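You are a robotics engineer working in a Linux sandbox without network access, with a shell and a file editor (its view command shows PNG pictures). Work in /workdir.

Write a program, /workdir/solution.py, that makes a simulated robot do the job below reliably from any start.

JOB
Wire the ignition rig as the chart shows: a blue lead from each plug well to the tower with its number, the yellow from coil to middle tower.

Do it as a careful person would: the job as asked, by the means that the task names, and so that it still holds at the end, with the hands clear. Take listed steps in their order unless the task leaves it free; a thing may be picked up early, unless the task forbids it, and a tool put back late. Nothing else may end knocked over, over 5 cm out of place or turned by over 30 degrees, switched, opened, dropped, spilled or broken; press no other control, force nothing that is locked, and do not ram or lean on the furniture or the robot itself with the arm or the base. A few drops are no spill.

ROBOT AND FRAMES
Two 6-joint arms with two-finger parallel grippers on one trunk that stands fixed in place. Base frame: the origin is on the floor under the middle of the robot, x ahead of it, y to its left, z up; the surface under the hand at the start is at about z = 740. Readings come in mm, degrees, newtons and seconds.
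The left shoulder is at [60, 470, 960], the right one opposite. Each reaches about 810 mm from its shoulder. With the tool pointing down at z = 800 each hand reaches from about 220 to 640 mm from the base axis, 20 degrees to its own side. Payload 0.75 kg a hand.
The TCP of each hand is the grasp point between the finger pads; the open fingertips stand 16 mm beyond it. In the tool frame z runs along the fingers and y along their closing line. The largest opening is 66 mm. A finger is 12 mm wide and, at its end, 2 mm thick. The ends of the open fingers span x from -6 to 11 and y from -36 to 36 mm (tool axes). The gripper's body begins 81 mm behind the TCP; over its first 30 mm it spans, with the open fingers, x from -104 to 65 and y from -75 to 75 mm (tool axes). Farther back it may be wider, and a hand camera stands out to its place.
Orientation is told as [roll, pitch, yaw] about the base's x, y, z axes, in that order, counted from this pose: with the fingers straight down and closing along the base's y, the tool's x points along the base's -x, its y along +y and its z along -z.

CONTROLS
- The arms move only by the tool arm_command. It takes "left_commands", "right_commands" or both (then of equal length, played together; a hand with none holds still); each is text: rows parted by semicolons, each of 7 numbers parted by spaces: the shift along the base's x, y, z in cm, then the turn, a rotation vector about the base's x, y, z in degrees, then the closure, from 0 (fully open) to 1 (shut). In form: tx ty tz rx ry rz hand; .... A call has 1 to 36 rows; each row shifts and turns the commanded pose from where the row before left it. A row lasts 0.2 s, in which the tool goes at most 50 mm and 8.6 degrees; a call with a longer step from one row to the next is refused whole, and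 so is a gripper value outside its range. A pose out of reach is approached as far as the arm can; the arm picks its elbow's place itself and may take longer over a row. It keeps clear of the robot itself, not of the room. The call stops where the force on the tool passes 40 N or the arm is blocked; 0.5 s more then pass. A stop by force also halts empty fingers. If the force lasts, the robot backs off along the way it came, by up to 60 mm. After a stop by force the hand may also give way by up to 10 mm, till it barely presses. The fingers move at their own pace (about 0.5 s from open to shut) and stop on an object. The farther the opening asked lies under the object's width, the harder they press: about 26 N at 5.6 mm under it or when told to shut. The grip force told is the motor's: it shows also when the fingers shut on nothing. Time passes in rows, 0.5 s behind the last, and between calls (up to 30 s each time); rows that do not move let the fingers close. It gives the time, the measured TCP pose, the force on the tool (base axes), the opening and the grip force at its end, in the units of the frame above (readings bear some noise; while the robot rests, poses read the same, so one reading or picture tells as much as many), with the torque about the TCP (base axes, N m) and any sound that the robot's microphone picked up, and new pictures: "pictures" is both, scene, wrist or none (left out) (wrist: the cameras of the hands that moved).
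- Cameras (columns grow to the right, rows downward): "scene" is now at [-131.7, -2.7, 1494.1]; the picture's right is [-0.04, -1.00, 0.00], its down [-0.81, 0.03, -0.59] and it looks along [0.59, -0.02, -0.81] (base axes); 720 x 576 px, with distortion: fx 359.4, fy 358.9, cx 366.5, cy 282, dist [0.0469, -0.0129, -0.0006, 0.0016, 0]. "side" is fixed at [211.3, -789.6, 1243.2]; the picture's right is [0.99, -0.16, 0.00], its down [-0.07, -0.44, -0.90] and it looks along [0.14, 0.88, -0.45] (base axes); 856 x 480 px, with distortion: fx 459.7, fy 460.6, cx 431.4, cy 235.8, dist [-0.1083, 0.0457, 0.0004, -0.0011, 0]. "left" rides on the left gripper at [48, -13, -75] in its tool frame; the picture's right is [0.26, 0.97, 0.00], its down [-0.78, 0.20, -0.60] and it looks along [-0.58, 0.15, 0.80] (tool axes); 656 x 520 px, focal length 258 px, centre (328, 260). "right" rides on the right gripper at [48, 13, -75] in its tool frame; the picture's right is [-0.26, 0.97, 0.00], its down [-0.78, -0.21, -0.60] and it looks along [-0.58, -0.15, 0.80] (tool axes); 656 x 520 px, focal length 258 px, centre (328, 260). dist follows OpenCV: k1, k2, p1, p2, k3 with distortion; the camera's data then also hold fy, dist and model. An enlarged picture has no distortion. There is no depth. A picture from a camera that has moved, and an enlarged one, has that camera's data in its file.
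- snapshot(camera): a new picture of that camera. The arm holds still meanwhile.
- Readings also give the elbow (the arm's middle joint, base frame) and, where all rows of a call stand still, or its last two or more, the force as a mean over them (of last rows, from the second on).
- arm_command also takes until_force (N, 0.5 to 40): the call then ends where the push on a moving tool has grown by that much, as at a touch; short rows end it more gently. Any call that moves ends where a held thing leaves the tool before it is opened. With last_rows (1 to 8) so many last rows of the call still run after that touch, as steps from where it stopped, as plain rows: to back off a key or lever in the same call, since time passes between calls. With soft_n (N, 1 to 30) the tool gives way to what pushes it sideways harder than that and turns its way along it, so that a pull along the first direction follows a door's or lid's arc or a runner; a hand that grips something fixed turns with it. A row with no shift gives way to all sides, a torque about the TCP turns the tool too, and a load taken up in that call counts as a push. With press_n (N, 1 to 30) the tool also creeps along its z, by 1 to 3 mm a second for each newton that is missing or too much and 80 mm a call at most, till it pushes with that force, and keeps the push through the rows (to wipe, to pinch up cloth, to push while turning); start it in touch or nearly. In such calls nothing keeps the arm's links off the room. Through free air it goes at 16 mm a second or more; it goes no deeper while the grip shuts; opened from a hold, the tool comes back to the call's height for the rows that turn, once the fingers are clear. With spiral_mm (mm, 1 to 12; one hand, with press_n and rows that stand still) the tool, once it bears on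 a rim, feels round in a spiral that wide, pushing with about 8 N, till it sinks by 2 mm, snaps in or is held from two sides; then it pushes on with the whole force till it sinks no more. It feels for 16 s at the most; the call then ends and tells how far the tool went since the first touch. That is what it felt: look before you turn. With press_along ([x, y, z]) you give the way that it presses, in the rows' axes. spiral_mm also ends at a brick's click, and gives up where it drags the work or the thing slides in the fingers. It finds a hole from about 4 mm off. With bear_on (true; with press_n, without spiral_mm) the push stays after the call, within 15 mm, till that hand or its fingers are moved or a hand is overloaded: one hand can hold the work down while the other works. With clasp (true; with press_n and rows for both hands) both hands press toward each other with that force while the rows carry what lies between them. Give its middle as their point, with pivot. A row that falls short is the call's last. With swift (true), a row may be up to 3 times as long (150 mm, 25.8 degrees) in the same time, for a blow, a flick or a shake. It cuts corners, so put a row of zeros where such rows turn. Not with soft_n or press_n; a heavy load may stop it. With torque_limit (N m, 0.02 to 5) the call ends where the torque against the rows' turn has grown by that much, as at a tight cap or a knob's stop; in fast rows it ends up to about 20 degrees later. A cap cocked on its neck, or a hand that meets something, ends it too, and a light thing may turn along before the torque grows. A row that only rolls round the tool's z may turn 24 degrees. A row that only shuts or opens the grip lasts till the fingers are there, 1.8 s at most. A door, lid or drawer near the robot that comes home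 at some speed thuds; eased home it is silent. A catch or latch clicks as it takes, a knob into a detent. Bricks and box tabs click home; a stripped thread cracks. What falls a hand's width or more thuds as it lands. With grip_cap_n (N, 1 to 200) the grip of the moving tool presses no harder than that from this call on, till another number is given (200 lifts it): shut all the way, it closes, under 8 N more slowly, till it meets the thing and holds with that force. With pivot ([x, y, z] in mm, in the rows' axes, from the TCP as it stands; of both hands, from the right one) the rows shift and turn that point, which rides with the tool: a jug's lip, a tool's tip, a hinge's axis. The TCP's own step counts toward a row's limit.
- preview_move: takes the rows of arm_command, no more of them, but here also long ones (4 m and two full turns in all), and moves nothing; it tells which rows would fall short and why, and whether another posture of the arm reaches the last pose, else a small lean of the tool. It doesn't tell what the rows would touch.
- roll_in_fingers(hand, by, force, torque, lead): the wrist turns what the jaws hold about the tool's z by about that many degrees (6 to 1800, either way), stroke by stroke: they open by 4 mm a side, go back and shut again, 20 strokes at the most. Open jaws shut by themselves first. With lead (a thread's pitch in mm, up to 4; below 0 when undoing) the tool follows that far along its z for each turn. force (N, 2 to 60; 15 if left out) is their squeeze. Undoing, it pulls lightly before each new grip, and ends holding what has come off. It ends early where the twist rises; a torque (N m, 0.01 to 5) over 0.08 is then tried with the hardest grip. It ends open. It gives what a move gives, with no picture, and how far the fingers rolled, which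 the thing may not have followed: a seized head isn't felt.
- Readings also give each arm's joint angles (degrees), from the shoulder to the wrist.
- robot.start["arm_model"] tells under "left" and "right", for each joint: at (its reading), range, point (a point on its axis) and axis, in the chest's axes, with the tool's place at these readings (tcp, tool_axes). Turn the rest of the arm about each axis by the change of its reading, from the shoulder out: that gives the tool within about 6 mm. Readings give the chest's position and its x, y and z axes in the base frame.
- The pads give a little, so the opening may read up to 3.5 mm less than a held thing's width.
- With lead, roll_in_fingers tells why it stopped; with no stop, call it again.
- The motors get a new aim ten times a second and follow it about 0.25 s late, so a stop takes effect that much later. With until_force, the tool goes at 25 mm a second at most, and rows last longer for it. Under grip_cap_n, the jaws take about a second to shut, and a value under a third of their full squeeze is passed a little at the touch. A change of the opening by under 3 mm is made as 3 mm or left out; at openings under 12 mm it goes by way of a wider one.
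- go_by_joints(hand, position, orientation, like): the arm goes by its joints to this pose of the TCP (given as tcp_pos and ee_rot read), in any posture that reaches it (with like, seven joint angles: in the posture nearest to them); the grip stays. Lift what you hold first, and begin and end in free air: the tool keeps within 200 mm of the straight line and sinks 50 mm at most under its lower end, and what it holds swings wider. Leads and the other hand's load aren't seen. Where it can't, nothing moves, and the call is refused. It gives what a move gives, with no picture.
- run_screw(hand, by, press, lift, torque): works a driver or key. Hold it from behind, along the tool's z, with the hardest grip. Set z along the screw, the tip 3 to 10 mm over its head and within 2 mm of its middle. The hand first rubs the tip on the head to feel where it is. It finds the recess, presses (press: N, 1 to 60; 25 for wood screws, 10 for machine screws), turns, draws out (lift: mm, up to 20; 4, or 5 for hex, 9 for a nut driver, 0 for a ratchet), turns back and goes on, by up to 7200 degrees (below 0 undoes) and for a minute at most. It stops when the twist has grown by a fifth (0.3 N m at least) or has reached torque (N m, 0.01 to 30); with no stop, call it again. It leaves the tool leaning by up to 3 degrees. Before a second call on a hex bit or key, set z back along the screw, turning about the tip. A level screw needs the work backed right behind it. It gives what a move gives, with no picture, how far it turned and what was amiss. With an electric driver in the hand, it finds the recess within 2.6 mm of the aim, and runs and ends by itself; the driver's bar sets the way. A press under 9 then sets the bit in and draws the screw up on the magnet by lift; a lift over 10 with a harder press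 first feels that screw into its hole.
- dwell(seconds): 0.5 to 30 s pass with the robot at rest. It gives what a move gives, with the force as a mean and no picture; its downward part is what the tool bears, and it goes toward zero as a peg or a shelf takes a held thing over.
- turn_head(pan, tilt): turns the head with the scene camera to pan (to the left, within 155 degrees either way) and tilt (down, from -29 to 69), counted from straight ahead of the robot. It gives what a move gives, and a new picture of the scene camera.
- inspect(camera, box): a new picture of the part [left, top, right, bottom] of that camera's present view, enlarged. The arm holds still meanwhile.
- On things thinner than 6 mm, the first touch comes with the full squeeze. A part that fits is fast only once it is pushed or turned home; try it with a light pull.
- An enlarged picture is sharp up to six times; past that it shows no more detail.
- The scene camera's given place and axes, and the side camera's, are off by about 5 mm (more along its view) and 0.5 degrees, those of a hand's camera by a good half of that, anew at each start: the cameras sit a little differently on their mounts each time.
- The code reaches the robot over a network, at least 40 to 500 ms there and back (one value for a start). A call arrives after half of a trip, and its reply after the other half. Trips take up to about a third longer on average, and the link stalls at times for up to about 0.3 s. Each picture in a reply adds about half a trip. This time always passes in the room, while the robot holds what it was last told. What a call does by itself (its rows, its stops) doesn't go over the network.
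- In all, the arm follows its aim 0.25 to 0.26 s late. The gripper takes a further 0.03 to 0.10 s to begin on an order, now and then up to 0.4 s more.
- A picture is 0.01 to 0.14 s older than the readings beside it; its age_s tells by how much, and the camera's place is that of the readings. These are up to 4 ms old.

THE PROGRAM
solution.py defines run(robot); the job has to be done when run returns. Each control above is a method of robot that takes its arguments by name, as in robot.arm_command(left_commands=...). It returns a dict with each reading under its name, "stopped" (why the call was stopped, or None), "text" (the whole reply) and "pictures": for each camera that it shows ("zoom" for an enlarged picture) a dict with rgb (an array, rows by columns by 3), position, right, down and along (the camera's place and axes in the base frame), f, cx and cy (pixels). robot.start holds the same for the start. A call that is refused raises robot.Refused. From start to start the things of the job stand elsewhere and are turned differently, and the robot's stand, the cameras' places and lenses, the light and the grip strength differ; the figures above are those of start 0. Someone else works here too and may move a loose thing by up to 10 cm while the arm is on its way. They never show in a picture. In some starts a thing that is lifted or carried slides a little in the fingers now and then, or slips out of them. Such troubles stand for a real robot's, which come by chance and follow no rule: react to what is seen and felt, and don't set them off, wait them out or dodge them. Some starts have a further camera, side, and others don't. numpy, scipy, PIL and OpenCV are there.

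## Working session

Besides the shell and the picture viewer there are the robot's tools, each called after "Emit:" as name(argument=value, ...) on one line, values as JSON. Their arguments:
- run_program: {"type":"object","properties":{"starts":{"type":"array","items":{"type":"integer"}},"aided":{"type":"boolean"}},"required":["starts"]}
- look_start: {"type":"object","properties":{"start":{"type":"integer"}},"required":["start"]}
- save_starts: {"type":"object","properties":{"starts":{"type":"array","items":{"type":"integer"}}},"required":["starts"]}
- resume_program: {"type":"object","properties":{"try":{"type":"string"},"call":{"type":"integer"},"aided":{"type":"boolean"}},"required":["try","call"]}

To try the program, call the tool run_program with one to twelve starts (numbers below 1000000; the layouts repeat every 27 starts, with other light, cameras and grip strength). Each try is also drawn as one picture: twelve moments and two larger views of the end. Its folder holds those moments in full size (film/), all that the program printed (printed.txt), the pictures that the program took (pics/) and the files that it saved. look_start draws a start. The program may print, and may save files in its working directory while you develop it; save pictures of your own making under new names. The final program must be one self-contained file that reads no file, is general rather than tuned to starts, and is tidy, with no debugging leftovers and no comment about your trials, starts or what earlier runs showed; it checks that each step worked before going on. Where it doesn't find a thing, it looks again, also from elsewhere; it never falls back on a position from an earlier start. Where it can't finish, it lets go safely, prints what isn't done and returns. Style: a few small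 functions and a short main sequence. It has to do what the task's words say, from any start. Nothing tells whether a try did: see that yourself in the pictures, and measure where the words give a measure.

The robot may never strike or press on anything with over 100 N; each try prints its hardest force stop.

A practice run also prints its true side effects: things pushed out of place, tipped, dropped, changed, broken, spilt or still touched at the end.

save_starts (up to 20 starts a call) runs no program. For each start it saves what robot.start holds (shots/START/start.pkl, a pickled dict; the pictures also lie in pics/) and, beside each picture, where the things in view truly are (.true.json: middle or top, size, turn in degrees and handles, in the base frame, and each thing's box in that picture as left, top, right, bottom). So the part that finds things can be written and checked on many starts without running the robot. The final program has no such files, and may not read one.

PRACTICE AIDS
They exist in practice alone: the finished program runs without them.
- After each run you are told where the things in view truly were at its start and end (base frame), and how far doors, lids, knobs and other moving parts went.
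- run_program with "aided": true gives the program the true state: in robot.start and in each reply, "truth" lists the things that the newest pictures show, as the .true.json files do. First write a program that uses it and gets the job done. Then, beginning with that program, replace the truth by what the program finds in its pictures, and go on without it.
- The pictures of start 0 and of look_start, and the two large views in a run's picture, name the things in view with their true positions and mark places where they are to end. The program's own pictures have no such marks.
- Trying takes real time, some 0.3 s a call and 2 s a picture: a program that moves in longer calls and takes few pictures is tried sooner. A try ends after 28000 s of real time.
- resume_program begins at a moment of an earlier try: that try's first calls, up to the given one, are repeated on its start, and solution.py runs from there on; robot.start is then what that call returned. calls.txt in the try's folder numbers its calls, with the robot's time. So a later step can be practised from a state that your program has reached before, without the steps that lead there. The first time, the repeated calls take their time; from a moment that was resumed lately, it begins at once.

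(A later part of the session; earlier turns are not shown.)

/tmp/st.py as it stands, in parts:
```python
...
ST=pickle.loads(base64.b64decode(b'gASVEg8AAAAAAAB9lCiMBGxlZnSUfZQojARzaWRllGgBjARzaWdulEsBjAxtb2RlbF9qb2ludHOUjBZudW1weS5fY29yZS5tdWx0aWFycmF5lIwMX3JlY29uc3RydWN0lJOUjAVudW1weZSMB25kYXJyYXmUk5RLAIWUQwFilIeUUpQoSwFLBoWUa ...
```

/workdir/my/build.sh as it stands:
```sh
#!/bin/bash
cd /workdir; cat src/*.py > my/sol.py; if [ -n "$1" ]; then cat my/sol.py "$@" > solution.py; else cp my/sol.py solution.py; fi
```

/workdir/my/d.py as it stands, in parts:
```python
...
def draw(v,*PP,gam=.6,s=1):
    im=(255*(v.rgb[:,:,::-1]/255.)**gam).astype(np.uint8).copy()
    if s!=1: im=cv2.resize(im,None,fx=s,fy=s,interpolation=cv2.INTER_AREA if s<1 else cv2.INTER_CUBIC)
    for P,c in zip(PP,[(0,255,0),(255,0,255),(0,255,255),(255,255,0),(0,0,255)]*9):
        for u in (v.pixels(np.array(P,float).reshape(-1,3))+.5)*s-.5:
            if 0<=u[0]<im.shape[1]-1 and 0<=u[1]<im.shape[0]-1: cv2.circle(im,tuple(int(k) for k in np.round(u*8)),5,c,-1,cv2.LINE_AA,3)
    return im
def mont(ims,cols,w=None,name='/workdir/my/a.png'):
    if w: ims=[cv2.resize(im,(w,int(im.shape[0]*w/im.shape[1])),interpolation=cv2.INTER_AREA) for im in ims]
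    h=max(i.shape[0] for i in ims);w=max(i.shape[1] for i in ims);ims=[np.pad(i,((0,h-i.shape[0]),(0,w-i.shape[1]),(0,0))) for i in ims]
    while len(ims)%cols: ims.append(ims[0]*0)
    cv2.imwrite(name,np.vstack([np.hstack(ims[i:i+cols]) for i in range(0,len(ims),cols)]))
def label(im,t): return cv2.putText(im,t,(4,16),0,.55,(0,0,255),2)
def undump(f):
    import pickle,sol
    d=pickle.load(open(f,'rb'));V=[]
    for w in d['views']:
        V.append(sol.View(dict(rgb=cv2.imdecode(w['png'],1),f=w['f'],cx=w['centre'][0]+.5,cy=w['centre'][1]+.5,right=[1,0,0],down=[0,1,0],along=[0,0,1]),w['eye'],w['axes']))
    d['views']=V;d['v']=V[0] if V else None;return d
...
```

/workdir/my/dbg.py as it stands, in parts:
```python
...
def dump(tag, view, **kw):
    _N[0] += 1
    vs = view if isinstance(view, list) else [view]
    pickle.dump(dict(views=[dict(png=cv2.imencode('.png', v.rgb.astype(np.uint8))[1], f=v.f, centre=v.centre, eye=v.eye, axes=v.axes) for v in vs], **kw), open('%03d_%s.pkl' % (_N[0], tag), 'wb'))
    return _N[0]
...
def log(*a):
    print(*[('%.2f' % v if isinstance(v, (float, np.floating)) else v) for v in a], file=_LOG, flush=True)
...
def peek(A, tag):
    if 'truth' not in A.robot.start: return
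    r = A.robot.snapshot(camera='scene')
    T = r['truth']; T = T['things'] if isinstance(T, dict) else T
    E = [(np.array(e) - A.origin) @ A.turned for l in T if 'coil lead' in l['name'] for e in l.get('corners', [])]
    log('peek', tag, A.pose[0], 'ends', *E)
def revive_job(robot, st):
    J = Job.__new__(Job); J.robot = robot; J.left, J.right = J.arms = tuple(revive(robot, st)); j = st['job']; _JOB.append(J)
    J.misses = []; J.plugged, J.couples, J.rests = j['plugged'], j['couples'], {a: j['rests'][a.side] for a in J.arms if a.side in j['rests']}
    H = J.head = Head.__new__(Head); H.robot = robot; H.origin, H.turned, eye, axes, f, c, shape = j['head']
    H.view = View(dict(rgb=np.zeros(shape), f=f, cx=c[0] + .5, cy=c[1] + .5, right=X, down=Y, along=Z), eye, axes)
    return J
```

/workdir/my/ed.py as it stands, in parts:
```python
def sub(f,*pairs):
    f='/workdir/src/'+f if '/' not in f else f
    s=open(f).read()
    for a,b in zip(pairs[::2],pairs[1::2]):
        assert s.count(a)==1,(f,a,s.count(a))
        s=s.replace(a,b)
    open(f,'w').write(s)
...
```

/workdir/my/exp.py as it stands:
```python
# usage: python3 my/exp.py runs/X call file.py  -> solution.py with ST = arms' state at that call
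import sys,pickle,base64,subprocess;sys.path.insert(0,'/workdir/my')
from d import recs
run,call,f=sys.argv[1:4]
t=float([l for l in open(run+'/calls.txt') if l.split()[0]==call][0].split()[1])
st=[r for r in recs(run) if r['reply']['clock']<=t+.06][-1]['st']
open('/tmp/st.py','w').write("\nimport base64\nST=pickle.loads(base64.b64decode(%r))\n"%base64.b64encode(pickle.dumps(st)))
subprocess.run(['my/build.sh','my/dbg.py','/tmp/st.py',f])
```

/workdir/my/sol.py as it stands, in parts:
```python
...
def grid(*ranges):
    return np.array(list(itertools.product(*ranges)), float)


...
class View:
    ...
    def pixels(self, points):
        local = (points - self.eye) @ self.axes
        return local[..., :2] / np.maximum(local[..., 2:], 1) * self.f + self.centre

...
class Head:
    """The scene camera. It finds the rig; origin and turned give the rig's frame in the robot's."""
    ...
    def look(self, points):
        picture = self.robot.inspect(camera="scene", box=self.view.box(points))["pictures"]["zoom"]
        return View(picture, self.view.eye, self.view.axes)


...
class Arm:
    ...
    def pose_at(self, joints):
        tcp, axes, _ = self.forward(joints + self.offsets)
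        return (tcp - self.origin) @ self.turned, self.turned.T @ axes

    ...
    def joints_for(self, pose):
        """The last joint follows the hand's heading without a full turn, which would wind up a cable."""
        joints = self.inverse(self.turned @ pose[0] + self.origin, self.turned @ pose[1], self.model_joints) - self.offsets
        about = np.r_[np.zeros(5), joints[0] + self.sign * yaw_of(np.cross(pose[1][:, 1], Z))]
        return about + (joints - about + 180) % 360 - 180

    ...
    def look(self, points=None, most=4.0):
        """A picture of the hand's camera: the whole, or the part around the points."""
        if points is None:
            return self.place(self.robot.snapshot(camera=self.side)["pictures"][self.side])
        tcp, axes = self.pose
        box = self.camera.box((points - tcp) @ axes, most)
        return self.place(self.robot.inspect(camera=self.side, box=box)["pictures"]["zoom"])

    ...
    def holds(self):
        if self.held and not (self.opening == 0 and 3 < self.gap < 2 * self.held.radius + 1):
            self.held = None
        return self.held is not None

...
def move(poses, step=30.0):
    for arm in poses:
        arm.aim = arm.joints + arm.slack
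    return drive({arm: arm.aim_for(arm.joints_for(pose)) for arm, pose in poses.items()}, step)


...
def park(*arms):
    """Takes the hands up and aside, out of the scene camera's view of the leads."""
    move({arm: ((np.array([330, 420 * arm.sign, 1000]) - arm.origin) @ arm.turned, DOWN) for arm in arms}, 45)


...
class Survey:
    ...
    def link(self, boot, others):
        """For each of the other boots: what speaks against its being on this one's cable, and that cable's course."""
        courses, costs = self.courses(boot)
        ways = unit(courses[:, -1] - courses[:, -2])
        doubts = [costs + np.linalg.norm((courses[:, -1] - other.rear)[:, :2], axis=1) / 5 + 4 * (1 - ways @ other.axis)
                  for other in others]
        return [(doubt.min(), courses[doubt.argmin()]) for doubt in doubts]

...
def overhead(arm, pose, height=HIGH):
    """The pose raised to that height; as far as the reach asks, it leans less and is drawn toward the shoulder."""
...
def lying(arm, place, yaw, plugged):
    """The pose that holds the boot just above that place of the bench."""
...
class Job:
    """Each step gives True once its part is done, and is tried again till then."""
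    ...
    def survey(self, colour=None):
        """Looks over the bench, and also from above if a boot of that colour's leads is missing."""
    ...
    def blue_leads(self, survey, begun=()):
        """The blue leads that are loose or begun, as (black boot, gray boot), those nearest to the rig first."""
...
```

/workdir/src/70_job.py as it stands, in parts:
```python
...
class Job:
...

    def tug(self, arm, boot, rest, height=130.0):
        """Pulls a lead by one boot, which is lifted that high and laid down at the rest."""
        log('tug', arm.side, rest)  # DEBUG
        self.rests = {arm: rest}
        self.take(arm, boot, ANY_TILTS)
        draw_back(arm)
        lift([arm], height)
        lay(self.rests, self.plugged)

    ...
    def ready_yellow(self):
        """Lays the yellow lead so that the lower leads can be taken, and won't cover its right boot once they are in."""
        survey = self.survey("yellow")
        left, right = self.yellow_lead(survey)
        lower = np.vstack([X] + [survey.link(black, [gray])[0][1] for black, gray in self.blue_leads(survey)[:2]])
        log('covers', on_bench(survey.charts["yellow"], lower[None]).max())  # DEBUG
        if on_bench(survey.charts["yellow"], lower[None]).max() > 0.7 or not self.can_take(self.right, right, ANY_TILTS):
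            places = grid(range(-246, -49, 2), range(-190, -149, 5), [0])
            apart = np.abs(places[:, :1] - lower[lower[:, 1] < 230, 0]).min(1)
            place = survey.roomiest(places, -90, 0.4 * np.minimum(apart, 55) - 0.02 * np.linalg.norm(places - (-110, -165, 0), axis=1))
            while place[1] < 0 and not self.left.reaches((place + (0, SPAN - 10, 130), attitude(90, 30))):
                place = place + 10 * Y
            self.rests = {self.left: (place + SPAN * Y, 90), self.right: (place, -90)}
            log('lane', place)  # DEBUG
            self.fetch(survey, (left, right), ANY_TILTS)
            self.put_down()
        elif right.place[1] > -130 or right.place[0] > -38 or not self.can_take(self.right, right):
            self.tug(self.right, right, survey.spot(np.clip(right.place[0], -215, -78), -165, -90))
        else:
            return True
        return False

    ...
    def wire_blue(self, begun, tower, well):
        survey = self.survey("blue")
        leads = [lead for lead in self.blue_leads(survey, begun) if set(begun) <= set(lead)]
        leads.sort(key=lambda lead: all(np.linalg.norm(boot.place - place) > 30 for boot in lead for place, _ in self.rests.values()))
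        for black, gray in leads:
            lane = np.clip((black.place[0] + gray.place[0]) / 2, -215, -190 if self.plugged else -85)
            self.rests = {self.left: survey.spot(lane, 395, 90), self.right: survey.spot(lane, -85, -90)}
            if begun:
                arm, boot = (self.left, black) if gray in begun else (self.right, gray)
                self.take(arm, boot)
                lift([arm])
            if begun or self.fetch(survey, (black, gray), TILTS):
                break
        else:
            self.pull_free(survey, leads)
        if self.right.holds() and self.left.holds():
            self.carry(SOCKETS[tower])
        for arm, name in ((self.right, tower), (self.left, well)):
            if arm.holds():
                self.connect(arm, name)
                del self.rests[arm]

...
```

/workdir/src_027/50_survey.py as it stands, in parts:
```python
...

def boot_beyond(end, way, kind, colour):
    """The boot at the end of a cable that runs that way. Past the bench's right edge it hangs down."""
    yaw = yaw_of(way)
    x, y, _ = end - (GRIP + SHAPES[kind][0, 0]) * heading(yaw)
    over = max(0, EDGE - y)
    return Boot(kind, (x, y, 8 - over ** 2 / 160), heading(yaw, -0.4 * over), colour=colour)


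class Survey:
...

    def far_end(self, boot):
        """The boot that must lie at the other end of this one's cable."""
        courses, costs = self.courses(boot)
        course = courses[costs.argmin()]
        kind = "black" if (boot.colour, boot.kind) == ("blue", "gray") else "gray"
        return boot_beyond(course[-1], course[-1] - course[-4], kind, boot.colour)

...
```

```bash
cd /workdir && cat > my/e31.py <<'E'
def run(robot):
    J = revive_job(robot, ST); A = J.right
    pose = overhead(A, lying(A, np.array([-90, 165, 58]), 90, J.plugged), 130)
    q0, q1 = A.joints, A.joints_for(pose)
    log('target', pose[0], pose[1][:, 2])
    for s in (0, .2, .35, .5, .6, .7, .8, .9, 1):
        if s:
            ok = move({A: A.pose_at(q0 + s * (q1 - q0))}, 20)
        peek(A, s)
        dump('z', J.head.look(grid((-220, 20), (-330, 170), (0, 100))))
        if not A.holds(): break
E
python3 my/exp.py runs/028_start17 254 my/e31.py
```

```text
(no output)
```

Emit:
resume_program(try="028_start17", call=254, aided=true)

```text
start 17: the program ran to its end; ended at 411 s after 26 calls; force stops 0; side effects: ign lead4 b is still touched; picture: runs/029_start17/film.png
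truly, at the start (base frame, mm): ignition lead middle [242.0, -54.0, 745.0]; plug boot middle [227.0, 200.0, 749.0], turned -172.0 degrees; tower boot middle [253.0, -304.0, 748.0], turned 4.0 degrees; ignition lead middle [299.0, 90.0, 745.0]; plug boot middle [328.0, 343.0, 749.0], turned 177.0 degrees; tower boot middle [260.0, -157.0, 748.0], turned -9.0 degrees; ignition lead middle [279.0, 18.0, 747.0]; plug boot middle [231.0, 268.0, 749.0], turned 12.0 degrees; tower boot middle [316.0, -229.0, 748.0], turned -172.0 degrees; ignition lead middle [411.0, -37.0, 745.0]; plug boot middle [380.0, 216.0, 749.0], turned -169.0 degrees; tower boot middle [445.0, -284.0, 748.0], turned 7.0 degrees; coil lead middle [390.0, -90.0, 745.0]; tower boot middle [378.0, 79.0, 748.0], turned -175.0 degrees; tower boot middle [401.0, -259.0, 748.0], turned 2.0 degrees; flange nut middle [385.0, 380.0, 746.0], turned -90.0 degrees
truly, at the end (base frame, mm): ignition lead middle [243.0, -54.0, 745.0]; plug boot middle [227.0, 200.0, 750.0], turned -173.0 degrees; tower boot middle [238.0, -303.0, 749.0], turned -2.0 degrees; ignition lead middle [353.0, -70.0, 771.0]; plug boot middle [486.0, 10.0, 802.0], turned 86.0 degrees; tower boot middle [480.0, -151.0, 791.0], turned -102.0 degrees; ignition lead middle [245.0, -78.0, 724.0]; plug boot middle [105.0, 14.0, 573.0], turned -142.0 degrees; tower boot middle [419.0, -235.0, 749.0], turned 36.0 degrees; ignition lead middle [362.0, 27.0, 775.0]; plug boot middle [486.0, 150.0, 802.0], turned -92.0 degrees; tower boot middle [480.0, -99.0, 792.0], turned 93.0 degrees; coil lead middle [384.0, -107.0, 791.0]; tower boot middle [346.0, -268.0, 752.0], turned 56.0 degrees; tower boot middle [403.0, 45.0, 856.0], turned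 -112.0 degrees; flange nut middle [385.0, 430.0, 746.0], turned -90.0 degrees
```

```bash
cd /workdir && sed 's/  */ /g' runs/029_start17/log.txt | cut -c1-170; cd my && python3 -c "
from d import *
import glob
mont([draw(undump(f)['v'],gam=.9) for f in sorted(glob.glob('/workdir/runs/029_start17/*_z.pkl'))[:6]],3,600)"
```

```text
target [-90.9 166.8 130. ] [ 0. 0.3 -0.9]
peek 0 [-42.5 0.7 90.7] ends [-94.7 -12.9 53. ] [ -89.8 -240.9 6.1] [ -89.8 -240.9 6.1] [-59.7 -1.7 72. ]
 . 396.4 r [-45. 32.3 94.9] lag [ 0.4 0.7 0.1 0.3 -0.6 -0. ] F [-4. -7.6 -0.4] gap 15.40 
peek 0.20 [-45. 32.3 94.9] ends [-74.8 15.2 69. ] [ -89.8 -239.9 6.1] [ -89.8 -239.9 6.1] [-62.8 23.2 76. ]
 . 398.5 r [-46. 51.6 94.9] lag [ 1.1 0.4 -0.3 0.3 -0.5 1.3] F [ -6.2 -14.7 -1.6] gap 15.40 
peek 0.35 [-46. 51.6 94.9] ends [-61.8 35.2 76. ] [ -90.8 -237.9 7.1] [ -90.8 -237.9 7.1] [-61.8 35.2 76. ]
 . 400.4 r [-46.6 65.9 93.1] lag [ 2.2 -0.2 -0.4 0.7 -1.3 0.3] F [ -8.1 -30.5 -4.8] gap 15.40 
peek 0.50 [-46.6 65.9 93.1] ends [-60.9 42.3 73. ] [ -89.8 -234.9 7.1] [ -89.8 -234.9 7.1] [-60.9 42.3 73. ]
 . 402.6 r [-80.2 135.3 126.8] lag [-2.2 -0.3 2.3 -3. 0.6 -0.6] F [-4. -6.8 -0.4] gap 15.40 
peek 0.60 [-80.2 135.3 126.8] ends [-88.1 116.2 105.9] [-132.2 -143. 18. ] [-132.2 -143. 18. ] [-88.1 116.2 105.9]
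 . 404.4 r [-71.4 118.8 104.3] lag [-0.1 -0.1 -0.1 -0.5 -0.1 0.1] F [-5.5 -5.4 -0.2] gap 15.40 
peek 0.70 [-71.4 118.8 104.3] ends [-76.1 96.2 83.9] [-142.1 -165.1 17. ] [-142.1 -165.1 17. ] [-76.1 96.2 83.9]
 . 406.3 r [-77.3 132.5 106.8] lag [ 0.1 -0.1 -0.6 0.5 0. -0.4] F [-5.3 -6.3 -0.6] gap 15.40 
peek 0.80 [-77.3 132.5 106.8] ends [-79.1 109.2 85.9] [-140.1 -157.1 18. ] [-140.1 -157.1 18. ] [-79.1 109.2 85.9]
 . 408.1 r [-84.2 150.5 113. ] lag [ 0.1 -0.3 0.1 0.1 -0.2 -0.2] F [-4.7 -6.8 -0.7] gap 15.40 
peek 0.90 [-84.2 150.5 113. ] ends [-81.2 127.2 91.9] [-139.2 -139.1 21. ] [-139.2 -139.1 21. ] [-81.2 127.2 91.9]
 . 410.0 r [-91.9 165.6 124.5] lag [ 0.2 -1.2 -1.1 -0.3 0.6 0.1] F [-3.6 -5.1 -2.1] gap 15.40 
peek 1 [-91.9 165.6 124.5] ends [-85.3 144.2 103.9] [-136.2 -120.1 22. ] [-136.2 -120.1 22. ] [-85.3 144.2 103.9]
```

View /workdir/my/a.png

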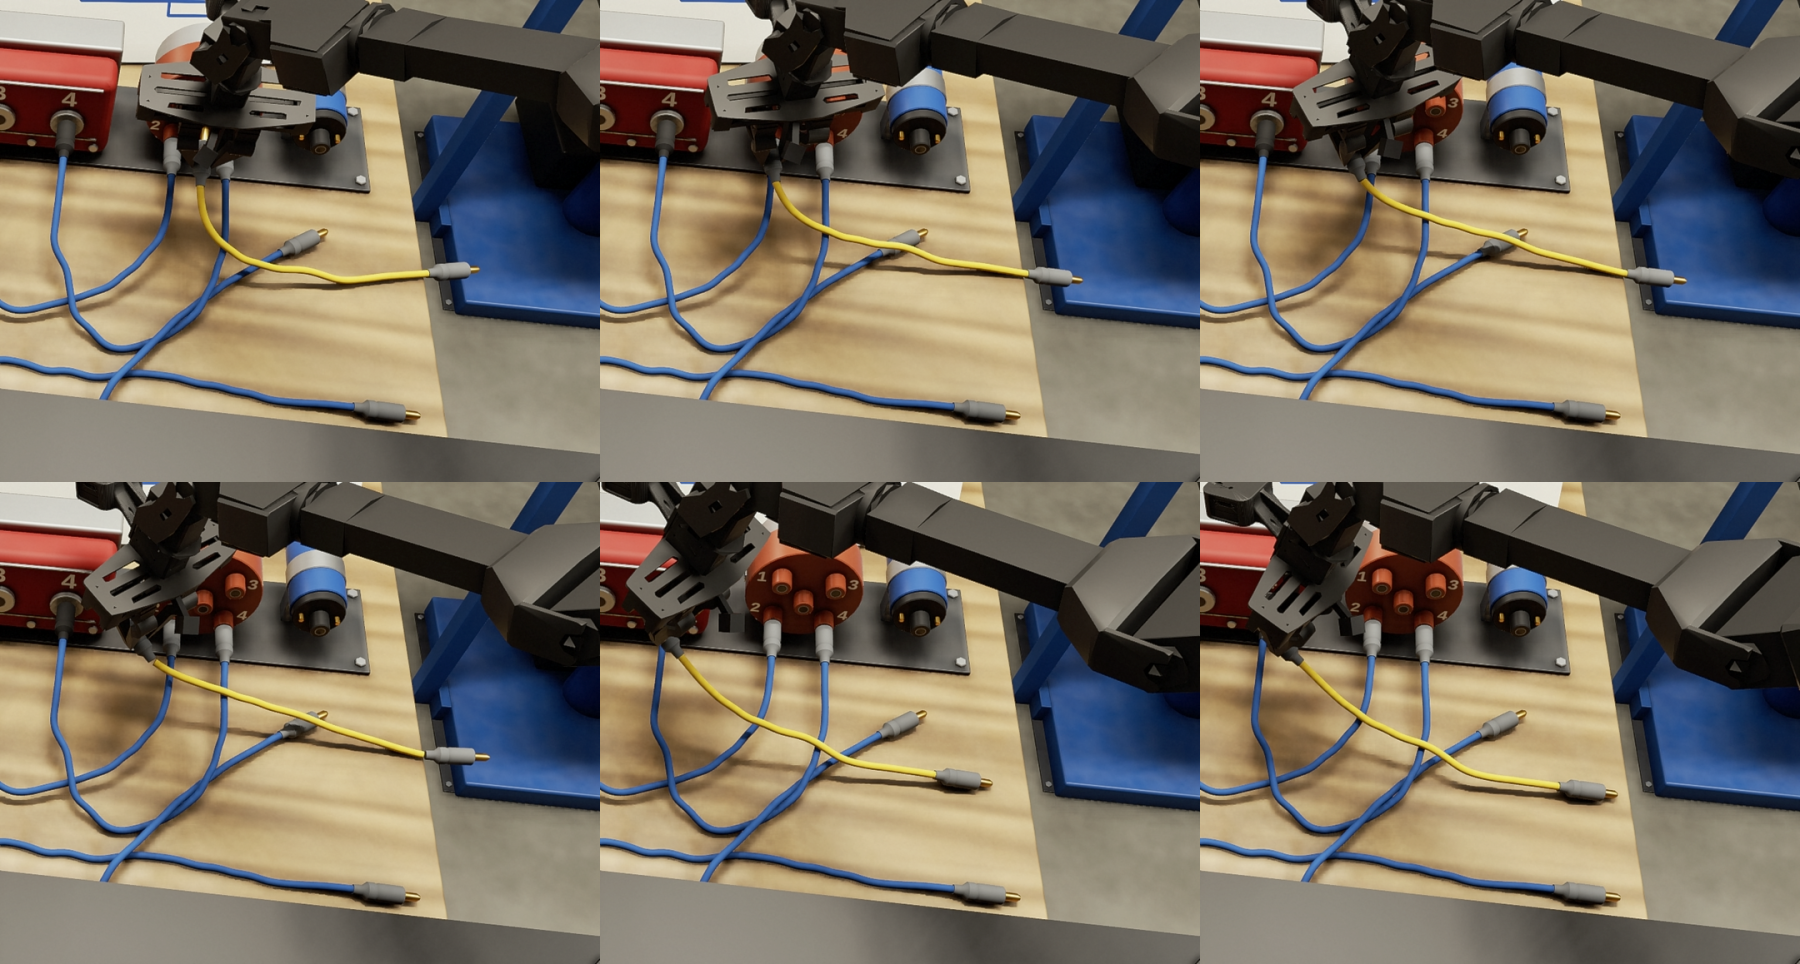

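```bash
cd /workdir; cat > my/e32.py <<'E'
def run(robot):
    J = Job(robot); park(*J.arms); J.head = Head(robot)
    S = J.survey()
    leads = J.blue_leads(S)
    C = [S.link(b, [g])[0][1] for b, g in leads]
    F = [np.vstack([np.linspace(a, b, 6, endpoint=False) for a, b in itertools.pairwise(c)]) for c in C]
    for i, j in itertools.combinations(range(len(C)), 2):
        d = np.linalg.norm((F[i][:, None] - F[j])[..., :2], axis=-1).min(1)
        if d.min() < 8:
            p = F[i][d.argmin()]
            dump('x', J.head.look([p - (60, 60, 0), p + (60, 60, 0)]), a=C[i], b=C[j], p=p)
            print(i, j, p, round(d.min(), 1))
E
my/build.sh my/dbg.py my/e32.py
```

```text
(no output)
```

Emit:
run_program(starts=[41,42,44,68,69,71,109], aided=true)

```text
start 41: the program ran to its end; ended at 11 s after 6 calls; force stops 0; side effects: none; picture: runs/030_start41/film.png
truly, at the start (base frame, mm): ignition lead middle [227.0, -53.0, 745.0]; plug boot middle [227.0, 202.0, 749.0], turned -176.0 degrees; tower boot middle [227.0, -302.0, 748.0], turned -1.0 degrees; ignition lead middle [286.0, 28.0, 745.0]; plug boot middle [290.0, 283.0, 749.0], turned -177.0 degrees; tower boot middle [282.0, -221.0, 748.0], turned -1.0 degrees; ignition lead middle [358.0, -85.0, 747.0]; plug boot middle [307.0, 165.0, 749.0], turned 7.0 degrees; tower boot middle [431.0, -323.0, 748.0], turned -158.0 degrees; ignition lead middle [380.0, 35.0, 745.0]; plug boot middle [393.0, 289.0, 749.0], turned -178.0 degrees; tower boot middle [343.0, -211.0, 748.0], turned -9.0 degrees; coil lead middle [432.0, 21.0, 745.0]; tower boot middle [442.0, 191.0, 748.0], turned -3.0 degrees; tower boot middle [427.0, -148.0, 748.0], turned 179.0 degrees; flange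 nut middle [385.0, 380.0, 746.0], turned -90.0 degrees
truly, at the end (base frame, mm): ignition lead middle [227.0, -53.0, 745.0]; plug boot middle [227.0, 202.0, 749.0], turned -176.0 degrees; tower boot middle [227.0, -302.0, 748.0], turned -1.0 degrees; ignition lead middle [286.0, 28.0, 745.0]; plug boot middle [290.0, 283.0, 749.0], turned -177.0 degrees; tower boot middle [282.0, -221.0, 748.0], turned -1.0 degrees; ignition lead middle [358.0, -85.0, 747.0]; plug boot middle [307.0, 165.0, 749.0], turned 7.0 degrees; tower boot middle [431.0, -323.0, 748.0], turned -158.0 degrees; ignition lead middle [380.0, 35.0, 745.0]; plug boot middle [393.0, 289.0, 749.0], turned -178.0 degrees; tower boot middle [343.0, -211.0, 748.0], turned -9.0 degrees; coil lead middle [432.0, 21.0, 745.0]; tower boot middle [442.0, 191.0, 748.0], turned -3.0 degrees; tower boot middle [427.0, -148.0, 748.0], turned 179.0 degrees; flange nut middle [385.0, 430.0, 746.0], turned -90.0 degrees
0 1 [-130.8   14.3    9.5] 0.4

start 42: the program ran to its end; ended at 12 s after 7 calls; force stops 0; side effects: none; picture: runs/030_start42/film.png
truly, at the start (base frame, mm): ignition lead middle [261.0, 44.0, 745.0]; plug boot middle [297.0, 296.0, 749.0], turned 177.0 degrees; tower boot middle [224.0, -203.0, 748.0], turned 176.0 degrees; ignition lead middle [286.0, 31.0, 751.0]; plug boot middle [241.0, 281.0, 750.0], turned -161.0 degrees; tower boot middle [302.0, -218.0, 748.0], turned -1.0 degrees; ignition lead middle [311.0, -113.0, 745.0]; plug boot middle [311.0, 142.0, 749.0], turned -177.0 degrees; tower boot middle [309.0, -363.0, 748.0], turned 2.0 degrees; ignition lead middle [359.0, -48.0, 745.0]; plug boot middle [356.0, 207.0, 749.0], turned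 -175.0 degrees; tower boot middle [363.0, -298.0, 748.0], turned 0.0 degrees; coil lead middle [430.0, -109.0, 745.0]; tower boot middle [406.0, 59.0, 748.0], turned 9.0 degrees; tower boot middle [455.0, -277.0, 748.0], turned -172.0 degrees; flange nut middle [385.0, 330.0, 746.0], turned -90.0 degrees
truly, at the end (base frame, mm): ignition lead middle [261.0, 44.0, 745.0]; plug boot middle [297.0, 296.0, 749.0], turned 177.0 degrees; tower boot middle [224.0, -203.0, 748.0], turned 176.0 degrees; ignition lead middle [286.0, 31.0, 751.0]; plug boot middle [241.0, 281.0, 750.0], turned -161.0 degrees; tower boot middle [302.0, -218.0, 748.0], turned -1.0 degrees; ignition lead middle [311.0, -113.0, 745.0]; plug boot middle [311.0, 142.0, 749.0], turned -177.0 degrees; tower boot middle [309.0, -363.0, 748.0], turned 2.0 degrees; ignition lead middle [359.0, -48.0, 745.0]; plug boot middle [356.0, 207.0, 749.0], turned -175.0 degrees; tower boot middle [363.0, -298.0, 748.0], turned 0.0 degrees; coil lead middle [430.0, -109.0, 745.0]; tower boot middle [406.0, 59.0, 748.0], turned 9.0 degrees; tower boot middle [455.0, -277.0, 748.0], turned -172.0 degrees; large tappet middle [260.0, 435.0, 754.0], turned -90.0 degrees
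1 2 [-192.4   87.5    9.1] 0.8
2 3 [-213.5  304.9    9.5] 0.8

start 44: the program ran to its end; ended at 11 s after 6 calls; force stops 0; side effects: none; picture: runs/030_start44/film.png
truly, at the start (base frame, mm): ignition lead middle [242.0, -54.0, 745.0]; plug boot middle [227.0, 200.0, 749.0], turned -172.0 degrees; tower boot middle [253.0, -304.0, 748.0], turned 4.0 degrees; ignition lead middle [299.0, 90.0, 745.0]; plug boot middle [328.0, 343.0, 749.0], turned 177.0 degrees; tower boot middle [260.0, -157.0, 748.0], turned -9.0 degrees; ignition lead middle [279.0, 18.0, 747.0]; plug boot middle [231.0, 268.0, 749.0], turned 12.0 degrees; tower boot middle [316.0, -229.0, 748.0], turned -172.0 degrees; ignition lead middle [411.0, -37.0, 745.0]; plug boot middle [380.0, 216.0, 749.0], turned -169.0 degrees; tower boot middle [445.0, -284.0, 748.0], turned 7.0 degrees; coil lead middle [390.0, -90.0, 745.0]; tower boot middle [378.0, 79.0, 748.0], turned -175.0 degrees; tower boot middle [401.0, -259.0, 748.0], turned 2.0 degrees; flange nut middle [385.0, 380.0, 746.0], turned -90.0 degrees
truly, at the end (base frame, mm): ignition lead middle [242.0, -54.0, 745.0]; plug boot middle [227.0, 200.0, 749.0], turned -172.0 degrees; tower boot middle [253.0, -304.0, 748.0], turned 4.0 degrees; ignition lead middle [299.0, 90.0, 745.0]; plug boot middle [328.0, 343.0, 749.0], turned 177.0 degrees; tower boot middle [260.0, -157.0, 748.0], turned -9.0 degrees; ignition lead middle [279.0, 18.0, 747.0]; plug boot middle [231.0, 268.0, 749.0], turned 12.0 degrees; tower boot middle [316.0, -229.0, 748.0], turned -172.0 degrees; ignition lead middle [411.0, -37.0, 745.0]; plug boot middle [380.0, 216.0, 749.0], turned -169.0 degrees; tower boot middle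 [445.0, -284.0, 748.0], turned 7.0 degrees; coil lead middle [390.0, -90.0, 745.0]; tower boot middle [378.0, 79.0, 748.0], turned -175.0 degrees; tower boot middle [401.0, -259.0, 748.0], turned 2.0 degrees; flange nut middle [385.0, 430.0, 746.0], turned -90.0 degrees
1 2 [-205.6  116.7    8.7] 1.0

start 68: the program ran to its end; ended at 12 s after 6 calls; force stops 0; side effects: none; picture: runs/030_start68/film.png
truly, at the start (base frame, mm): ignition lead middle [227.0, -53.0, 745.0]; plug boot middle [227.0, 202.0, 749.0], turned -176.0 degrees; tower boot middle [227.0, -302.0, 748.0], turned -1.0 degrees; ignition lead middle [286.0, 28.0, 745.0]; plug boot middle [290.0, 283.0, 749.0], turned -177.0 degrees; tower boot middle [282.0, -221.0, 748.0], turned -1.0 degrees; ignition lead middle [358.0, -85.0, 747.0]; plug boot middle [307.0, 165.0, 749.0], turned 7.0 degrees; tower boot middle [431.0, -323.0, 748.0], turned -158.0 degrees; ignition lead middle [380.0, 35.0, 745.0]; plug boot middle [393.0, 289.0, 749.0], turned -178.0 degrees; tower boot middle [343.0, -211.0, 748.0], turned -9.0 degrees; coil lead middle [432.0, 21.0, 745.0]; tower boot middle [442.0, 191.0, 748.0], turned -3.0 degrees; tower boot middle [427.0, -148.0, 748.0], turned 179.0 degrees; flange nut middle [385.0, 380.0, 746.0], turned -90.0 degrees
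truly, at the end (base frame, mm): ignition lead middle [227.0, -53.0, 745.0]; plug boot middle [227.0, 202.0, 749.0], turned -176.0 degrees; tower boot middle [227.0, -302.0, 748.0], turned -1.0 degrees; ignition lead middle [286.0, 28.0, 745.0]; plug boot middle [290.0, 283.0, 749.0], turned -177.0 degrees; tower boot middle [282.0, -221.0, 748.0], turned -1.0 degrees; ignition lead middle [358.0, -85.0, 747.0]; plug boot middle [307.0, 165.0, 749.0], turned 7.0 degrees; tower boot middle [431.0, -323.0, 748.0], turned -158.0 degrees; ignition lead middle [380.0, 35.0, 745.0]; plug boot middle [393.0, 289.0, 749.0], turned -178.0 degrees; tower boot middle [343.0, -211.0, 748.0], turned -9.0 degrees; coil lead middle [432.0, 21.0, 745.0]; tower boot middle [442.0, 191.0, 748.0], turned -3.0 degrees; tower boot middle [427.0, -148.0, 748.0], turned 179.0 degrees; flange nut middle [385.0, 430.0, 746.0], turned -90.0 degrees
0 1 [-130.8   16.8    9.3] 0.7

start 69: the program ran to its end; ended at 12 s after 7 calls; force stops 0; side effects: none; picture: runs/030_start69/film.png
truly, at the start (base frame, mm): ignition lead middle [261.0, 44.0, 745.0]; plug boot middle [297.0, 296.0, 749.0], turned 177.0 degrees; tower boot middle [224.0, -203.0, 748.0], turned 176.0 degrees; ignition lead middle [286.0, 31.0, 751.0]; plug boot middle [241.0, 281.0, 750.0], turned -161.0 degrees; tower boot middle [302.0, -218.0, 748.0], turned -1.0 degrees; ignition lead middle [311.0, -113.0, 745.0]; plug boot middle [311.0, 142.0, 749.0], turned -177.0 degrees; tower boot middle [309.0, -363.0, 748.0], turned 2.0 degrees; ignition lead middle [359.0, -48.0, 745.0]; plug boot middle [356.0, 207.0, 749.0], turned -175.0 degrees; tower boot middle [363.0, -298.0, 748.0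], turned 0.0 degrees; coil lead middle [430.0, -109.0, 745.0]; tower boot middle [406.0, 59.0, 748.0], turned 9.0 degrees; tower boot middle [455.0, -277.0, 748.0], turned -172.0 degrees; flange nut middle [385.0, 330.0, 746.0], turned -90.0 degrees
truly, at the end (base frame, mm): ignition lead middle [261.0, 44.0, 745.0]; plug boot middle [297.0, 296.0, 749.0], turned 177.0 degrees; tower boot middle [224.0, -203.0, 748.0], turned 176.0 degrees; ignition lead middle [286.0, 31.0, 751.0]; plug boot middle [241.0, 281.0, 750.0], turned -161.0 degrees; tower boot middle [302.0, -218.0, 748.0], turned -1.0 degrees; ignition lead middle [311.0, -113.0, 745.0]; plug boot middle [311.0, 142.0, 749.0], turned -177.0 degrees; tower boot middle [309.0, -363.0, 748.0], turned 2.0 degrees; ignition lead middle [359.0, -48.0, 745.0]; plug boot middle [356.0, 207.0, 749.0], turned -175.0 degrees; tower boot middle [363.0, -298.0, 748.0], turned 0.0 degrees; coil lead middle [430.0, -109.0, 745.0]; tower boot middle [406.0, 59.0, 748.0], turned 9.0 degrees; tower boot middle [455.0, -277.0, 748.0], turned -172.0 degrees; large tappet middle [260.0, 435.0, 754.0], turned -90.0 degrees
1 2 [-189.4   79.9    9.3] 0.6
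2 3 [-211.8  309.8    9.8] 0.5

start 71: the program ran to its end; ended at 11 s after 6 calls; force stops 0; side effects: none; picture: runs/030_start71/film.png
truly, at the start (base frame, mm): ignition lead middle [242.0, -54.0, 745.0]; plug boot middle [227.0, 200.0, 749.0], turned -172.0 degrees; tower boot middle [253.0, -304.0, 748.0], turned 4.0 degrees; ignition lead middle [299.0, 90.0, 745.0]; plug boot middle [328.0, 343.0, 749.0], turned 177.0 degrees; tower boot middle [260.0, -157.0, 748.0], turned -9.0 degrees; ignition lead middle [279.0, 18.0, 747.0]; plug boot middle [231.0, 268.0, 749.0], turned 12.0 degrees; tower boot middle [316.0, -229.0, 748.0], turned -172.0 degrees; ignition lead middle [411.0, -37.0, 745.0]; plug boot middle [380.0, 216.0, 749.0], turned -169.0 degrees; tower boot middle [445.0, -284.0, 748.0], turned 7.0 degrees; coil lead middle [390.0, -90.0, 745.0]; tower boot middle [378.0, 79.0, 748.0], turned -175.0 degrees; tower boot middle [401.0, -259.0, 748.0], turned 2.0 degrees; flange nut middle [385.0, 380.0, 746.0], turned -90.0 degrees
truly, at the end (base frame, mm): ignition lead middle [242.0, -54.0, 745.0]; plug boot middle [227.0, 200.0, 749.0], turned -172.0 degrees; tower boot middle [253.0, -304.0, 748.0], turned 4.0 degrees; ignition lead middle [299.0, 90.0, 745.0]; plug boot middle [328.0, 343.0, 749.0], turned 177.0 degrees; tower boot middle [260.0, -157.0, 748.0], turned -9.0 degrees; ignition lead middle [279.0, 18.0, 747.0]; plug boot middle [231.0, 268.0, 749.0], turned 12.0 degrees; tower boot middle [316.0, -229.0, 748.0], turned -172.0 degrees; ignition lead middle [411.0, -37.0, 745.0]; plug boot middle [380.0, 216.0, 749.0], turned -169.0 degrees; tower boot middle [445.0, -284.0, 748.0], turned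 7.0 degrees; coil lead middle [390.0, -90.0, 745.0]; tower boot middle [378.0, 79.0, 748.0], turned -175.0 degrees; tower boot middle [401.0, -259.0, 748.0], turned 2.0 degrees; flange nut middle [385.0, 430.0, 746.0], turned -90.0 degrees
1 2 [-206.   115.8    8.2] 0.9

start 109: the program ran to its end; ended at 11 s after 6 calls; force stops 0; side effects: none; picture: runs/030_start109/film.png
truly, at the start (base frame, mm): ignition lead middle [283.0, -52.0, 745.0]; plug boot middle [273.0, 203.0, 749.0], turned -174.0 degrees; tower boot middle [293.0, -301.0, 748.0], turned 2.0 degrees; ignition lead middle [349.0, 64.0, 745.0]; plug boot middle [369.0, 317.0, 749.0], turned -11.0 degrees; tower boot middle [364.0, -184.0, 748.0], turned 13.0 degrees; ignition lead middle [415.0, -103.0, 749.0]; plug boot middle [526.0, 122.0, 759.0], turned -82.0 degrees; tower boot middle [372.0, -345.0, 748.0], turned 180.0 degrees; ignition lead middle [510.0, -91.0, 745.0]; plug boot middle [508.0, 164.0, 749.0], turned 4.0 degrees; tower boot middle [479.0, -337.0, 748.0], turned 168.0 degrees; coil lead middle [594.0, -108.0, 768.0]; tower boot middle [466.0, -3.0, 749.0], turned -137.0 degrees; tower boot middle [727.0, -185.0, 830.0], turned 67.0 degrees; flange nut middle [435.0, 330.0, 746.0], turned -90.0 degrees
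truly, at the end (base frame, mm): ignition lead middle [283.0, -52.0, 745.0]; plug boot middle [273.0, 203.0, 749.0], turned -174.0 degrees; tower boot middle [293.0, -301.0, 748.0], turned 2.0 degrees; ignition lead middle [349.0, 64.0, 745.0]; plug boot middle [369.0, 317.0, 749.0], turned -11.0 degrees; tower boot middle [364.0, -184.0, 748.0], turned 13.0 degrees; ignition lead middle [415.0, -103.0, 749.0]; plug boot middle [526.0, 122.0, 759.0], turned -82.0 degrees; tower boot middle [372.0, -345.0, 748.0], turned 180.0 degrees; ignition lead middle [510.0, -91.0, 745.0]; plug boot middle [508.0, 164.0, 749.0], turned 4.0 degrees; tower boot middle [479.0, -337.0, 748.0], turned 168.0 degrees; coil lead middle [594.0, -108.0, 768.0]; tower boot middle [466.0, -3.0, 749.0], turned -137.0 degrees; tower boot middle [727.0, -185.0, 830.0], turned 67.0 degrees; large tappet middle [310.0, 435.0, 754.0], turned -90.0 degrees
0 1 [-34.2 260.2   8.8] 0.5
```

```bash
cd /workdir/my && python3 -c "
from d import *
import glob
ims=[]
for f in sorted(glob.glob('/workdir/runs/030*/*_x.pkl')):
    d=undump(f);ims.append(label(draw(d['v'],d['a'],d['b'],gam=1)[130:450],f[14:]))
mont(ims,3,600)"
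```

```text
(no output)
```

View /workdir/my/a.png

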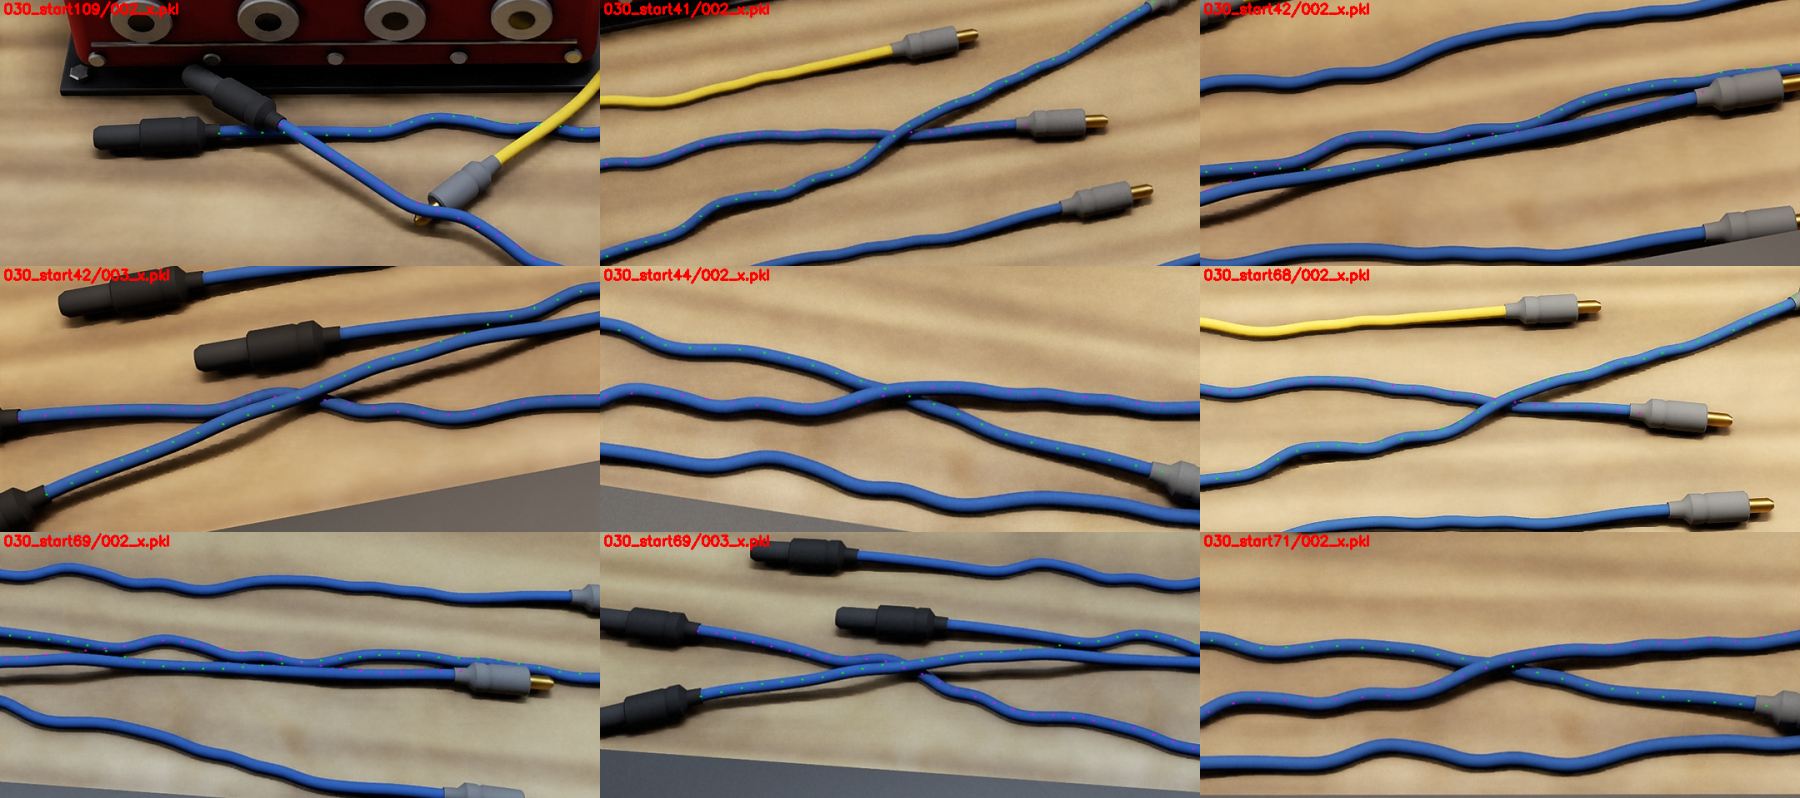

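```bash
cd /workdir && cat > my/t27.py <<'E'
import glob,itertools,numpy as np,sys
out=[]
for f in sorted(glob.glob('/workdir/runs/0[23]*/log.txt')):
    best=None
    for l in open(f):
        if l.startswith('doubts'):
            D=np.array(eval(l[7:]))
            if D.ndim==2 and D.shape[0]==D.shape[1]>1:
                c=sorted(np.minimum(D,18)[range(len(D)),p].sum() for p in itertools.permutations(range(len(D))))
                if best is None or c[1]-c[0]<best[0]: best=(round(c[1]-c[0],1),f.split('/')[3],D.tolist())
    if best: out.append(best)
for o in sorted(out)[:12]: print(*o)
E
python3 my/t27.py
```

```text
2.8 030_start42 [[18.4, 1.5, 28.5, 5.3], [20.4, 1.5, 30.5, 2.5], [2.4, 17.6, 17.1, 25.1], [16.8, 31.6, 2.6, 35.1]]
3.2 030_start69 [[18.7, 28.7, 4.8, 1.3], [20.6, 30.7, 2.1, 1.8], [2.0, 17.1, 24.8, 17.2], [15.8, 1.5, 34.6, 30.5]]
3.4 028_start15 [[18.9, 29.0, 1.4, 5.1], [2.0, 17.1, 17.2, 25.4], [20.7, 30.9, 1.8, 2.1], [16.5, 2.1, 31.3, 34.2]]
3.8 026_start56 [[4.9, 8.4, 2.2], [8.2, -1.6, 7.3], [5.0, 8.6, -1.5]]
5.2 026_start63 [[5.3, 2.3, 4.4, 11.3], [7.5, 10.0, 15.8, -1.3], [9.0, 4.8, -1.8, 12.9], [7.1, -1.1, 5.7, 6.9]]
5.8 024_start37 [[4.3, 2.1, 11.3, 14.6], [5.3, 10.0, 2.2, 17.8], [2.3, 5.9, 6.1, 15.7], [19.4, 14.0, 26.0, 2.2]]
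6.0 026_start64 [[18.2, 5.6, 10.7, 2.5], [15.4, 2.2, 6.1, 6.4], [14.9, 4.5, 2.4, 11.6], [2.0, 19.8, 14.3, 26.4]]
8.0 026_start65 [[25.6, 20.8, 22.5, 2.3], [17.2, 2.7, 6.1, 23.3], [10.2, 7.2, 2.6, 19.2], [2.3, 18.2, 12.5, 18.2]]
8.1 027_start28 [[41.1, 36.4, 38.6, -1.7], [47.6, 43.7, -2.3, 32.8], [4.7, 0.7, 46.5, 35.1], [0.8, 4.9, 49.8, 39.1]]
8.6 027_start65 [[25.8, 21.4, 23.0, 2.4], [10.0, 7.1, 2.2, 19.1], [17.1, 2.5, 6.2, 23.3], [2.4, 18.2, 12.7, 18.8]]
9.5 024_start38 [[25.8, 23.2, 2.4, 21.7], [17.0, 5.9, 22.9, 2.0], [10.0, 2.2, 18.9, 7.8], [2.2, 12.8, 19.4, 18.7]]
9.6 023_start39 [[33.9, 18.3, 6.5, 2.4], [18.1, 2.4, 13.0, 15.5], [26.4, 12.5, 2.4, 7.9], [2.1, 19.4, 24.2, 36.1]]
```

```bash
cd /workdir && cat > /tmp/p.py <<'E'
import sys;sys.path.insert(0,'my')
from ed import *
sub('50_survey.py','''def boot_beyond(''','''def crossing(course, other):
    """The points of a course just before and after it crosses the other, or None if it doesn't."""
    course, other = (np.vstack([np.linspace(a, b, 4, endpoint=False) for a, b in itertools.pairwise(c)]) for c in (course, other))
    shifts = (course[:, None] - other) * (1, 1, 0)
    nearest = np.linalg.norm(shifts, axis=-1).argmin(1)
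    shifts = shifts[np.arange(len(course)), nearest]
    gaps, sides = np.linalg.norm(shifts, axis=1), np.cross(shifts, np.gradient(other, axis=0)[nearest])[:, 2]
    apart = [0, *np.flatnonzero(gaps > 14), len(course) - 1]
    for a, b in itertools.pairwise(apart):
        if gaps[a:b + 1].min() < 5 and (sides[a] * sides[b] < 0 or gaps[[a, b]].min() < 7):
            return course[[a, b]] * (1, 1, 0) + 7 * Z
    return None


def sheen(view, ends):
    """How bright blue cable stays on its way between two points. One that lies over it cuts it with a dark flank."""
    r, _, b = cv2.split(cv2.GaussianBlur(view.rgb, (0, 0), 0.8))
    spots = view.pixels(ends[:, None] + grid(range(-4, 5), range(-3, 4), [0])).astype(np.float32)
    for level in range(252, 0, -4):
        _, parts = cv2.connectedComponents(np.uint8((b > level) & (b > 1.3 * r)))
        if np.intersect1d(*cv2.remap(np.float32(parts), spots, None, cv2.INTER_NEAREST)).any():
            return level
    return 0


def boot_beyond(''')
sub('70_job.py','''    def tug(self, arm''','''    def uppermost_first(self, survey, leads):
        """The leads, with each that lies across another put before it."""
        courses, order = {lead: survey.course(*lead) for lead in leads}, list(leads)
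        for a, b in itertools.combinations(leads, 2):
            ends = crossing(courses[a], courses[b]), crossing(courses[b], courses[a])
            if ends[0] is not None and ends[1] is not None and order.index(a) < order.index(b):
                view = self.head.look(np.vstack(ends)[:, None] + grid((-20, 20), (-20, 20), [0]))
                log('crossing', dump('x', view, a=courses[a], b=courses[b]), ends[0].mean(0), sheen(view, ends[0]), sheen(view, ends[1]))  # DEBUG
                if sheen(view, ends[1]) > 1.05 * sheen(view, ends[0]):
                    order.insert(order.index(a), order.pop(order.index(b)))
        return order

    def tug(self, arm''','''        lower = np.vstack([X] + [survey.link(black, [gray])[0][1] for black, gray in self.blue_leads(survey)[:2]])
''','''        lower = np.vstack([X] + [survey.course(*lead) for lead in self.uppermost_first(survey, self.blue_leads(survey))[:2]])
''','''        leads = [lead for lead in self.blue_leads(survey, begun) if set(begun) <= set(lead)]
''','''        leads = self.uppermost_first(survey, [lead for lead in self.blue_leads(survey, begun) if set(begun) <= set(lead)])
''')
sub('50_survey.py','''    def far_end(self, boot):''','''    def course(self, boot, other):
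        return self.link(boot, [other])[0][1]

    def far_end(self, boot):''')
E
python3 /tmp/p.py && my/build.sh my/dbg.py && cat > my/t28.py <<'E'
from off import *
import glob,time
for f in sorted(glob.glob('/workdir/runs/030*/*_x.pkl')):
    d=undump(f);E=crossing(d['a'],d['b']),crossing(d['b'],d['a'])
    t=time.time();print(f[14:],[None if e is None else (e[:,:2].round().tolist(),sheen(d['v'],e)) for e in E],round(time.time()-t,2))
E
cd my; python3 t28.py
```

```text
030_start109/002_x.pkl [([[-34.0, 283.0], [-36.0, 235.0]], 32), ([[-27.0, 271.0], [-52.0, 239.0]], 192)] 0.05
030_start41/002_x.pkl [([[-142.0, 36.0], [-121.0, -5.0]], 160), ([[-126.0, 38.0], [-136.0, -7.0]], 44)] 0.06
030_start42/002_x.pkl [([[-185.0, 249.0], [-197.0, 168.0]], 0), ([[-199.0, 249.0], [-183.0, 169.0]], 0)] 0.08
030_start42/003_x.pkl [([[-224.0, 355.0], [-205.0, 279.0]], 172), ([[-209.0, 355.0], [-221.0, 281.0]], 4)] 0.08
030_start44/002_x.pkl [([[-200.0, 144.0], [-213.0, 87.0]], 20), ([[-216.0, 143.0], [-198.0, 85.0]], 184)] 0.06
030_start68/002_x.pkl [([[-141.0, 36.0], [-120.0, -7.0]], 192), ([[-125.0, 38.0], [-136.0, -7.0]], 48)] 0.04
030_start69/002_x.pkl [([[-185.0, 249.0], [-197.0, 171.0]], 132), ([[-200.0, 249.0], [-183.0, 172.0]], 132)] 0.03
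030_start69/003_x.pkl [([[-225.0, 356.0], [-206.0, 279.0]], 184), ([[-210.0, 356.0], [-221.0, 281.0]], 12)] 0.04
030_start71/002_x.pkl [([[-201.0, 143.0], [-213.0, 89.0]], 16), ([[-216.0, 142.0], [-198.0, 88.0]], 172)] 0.03
```

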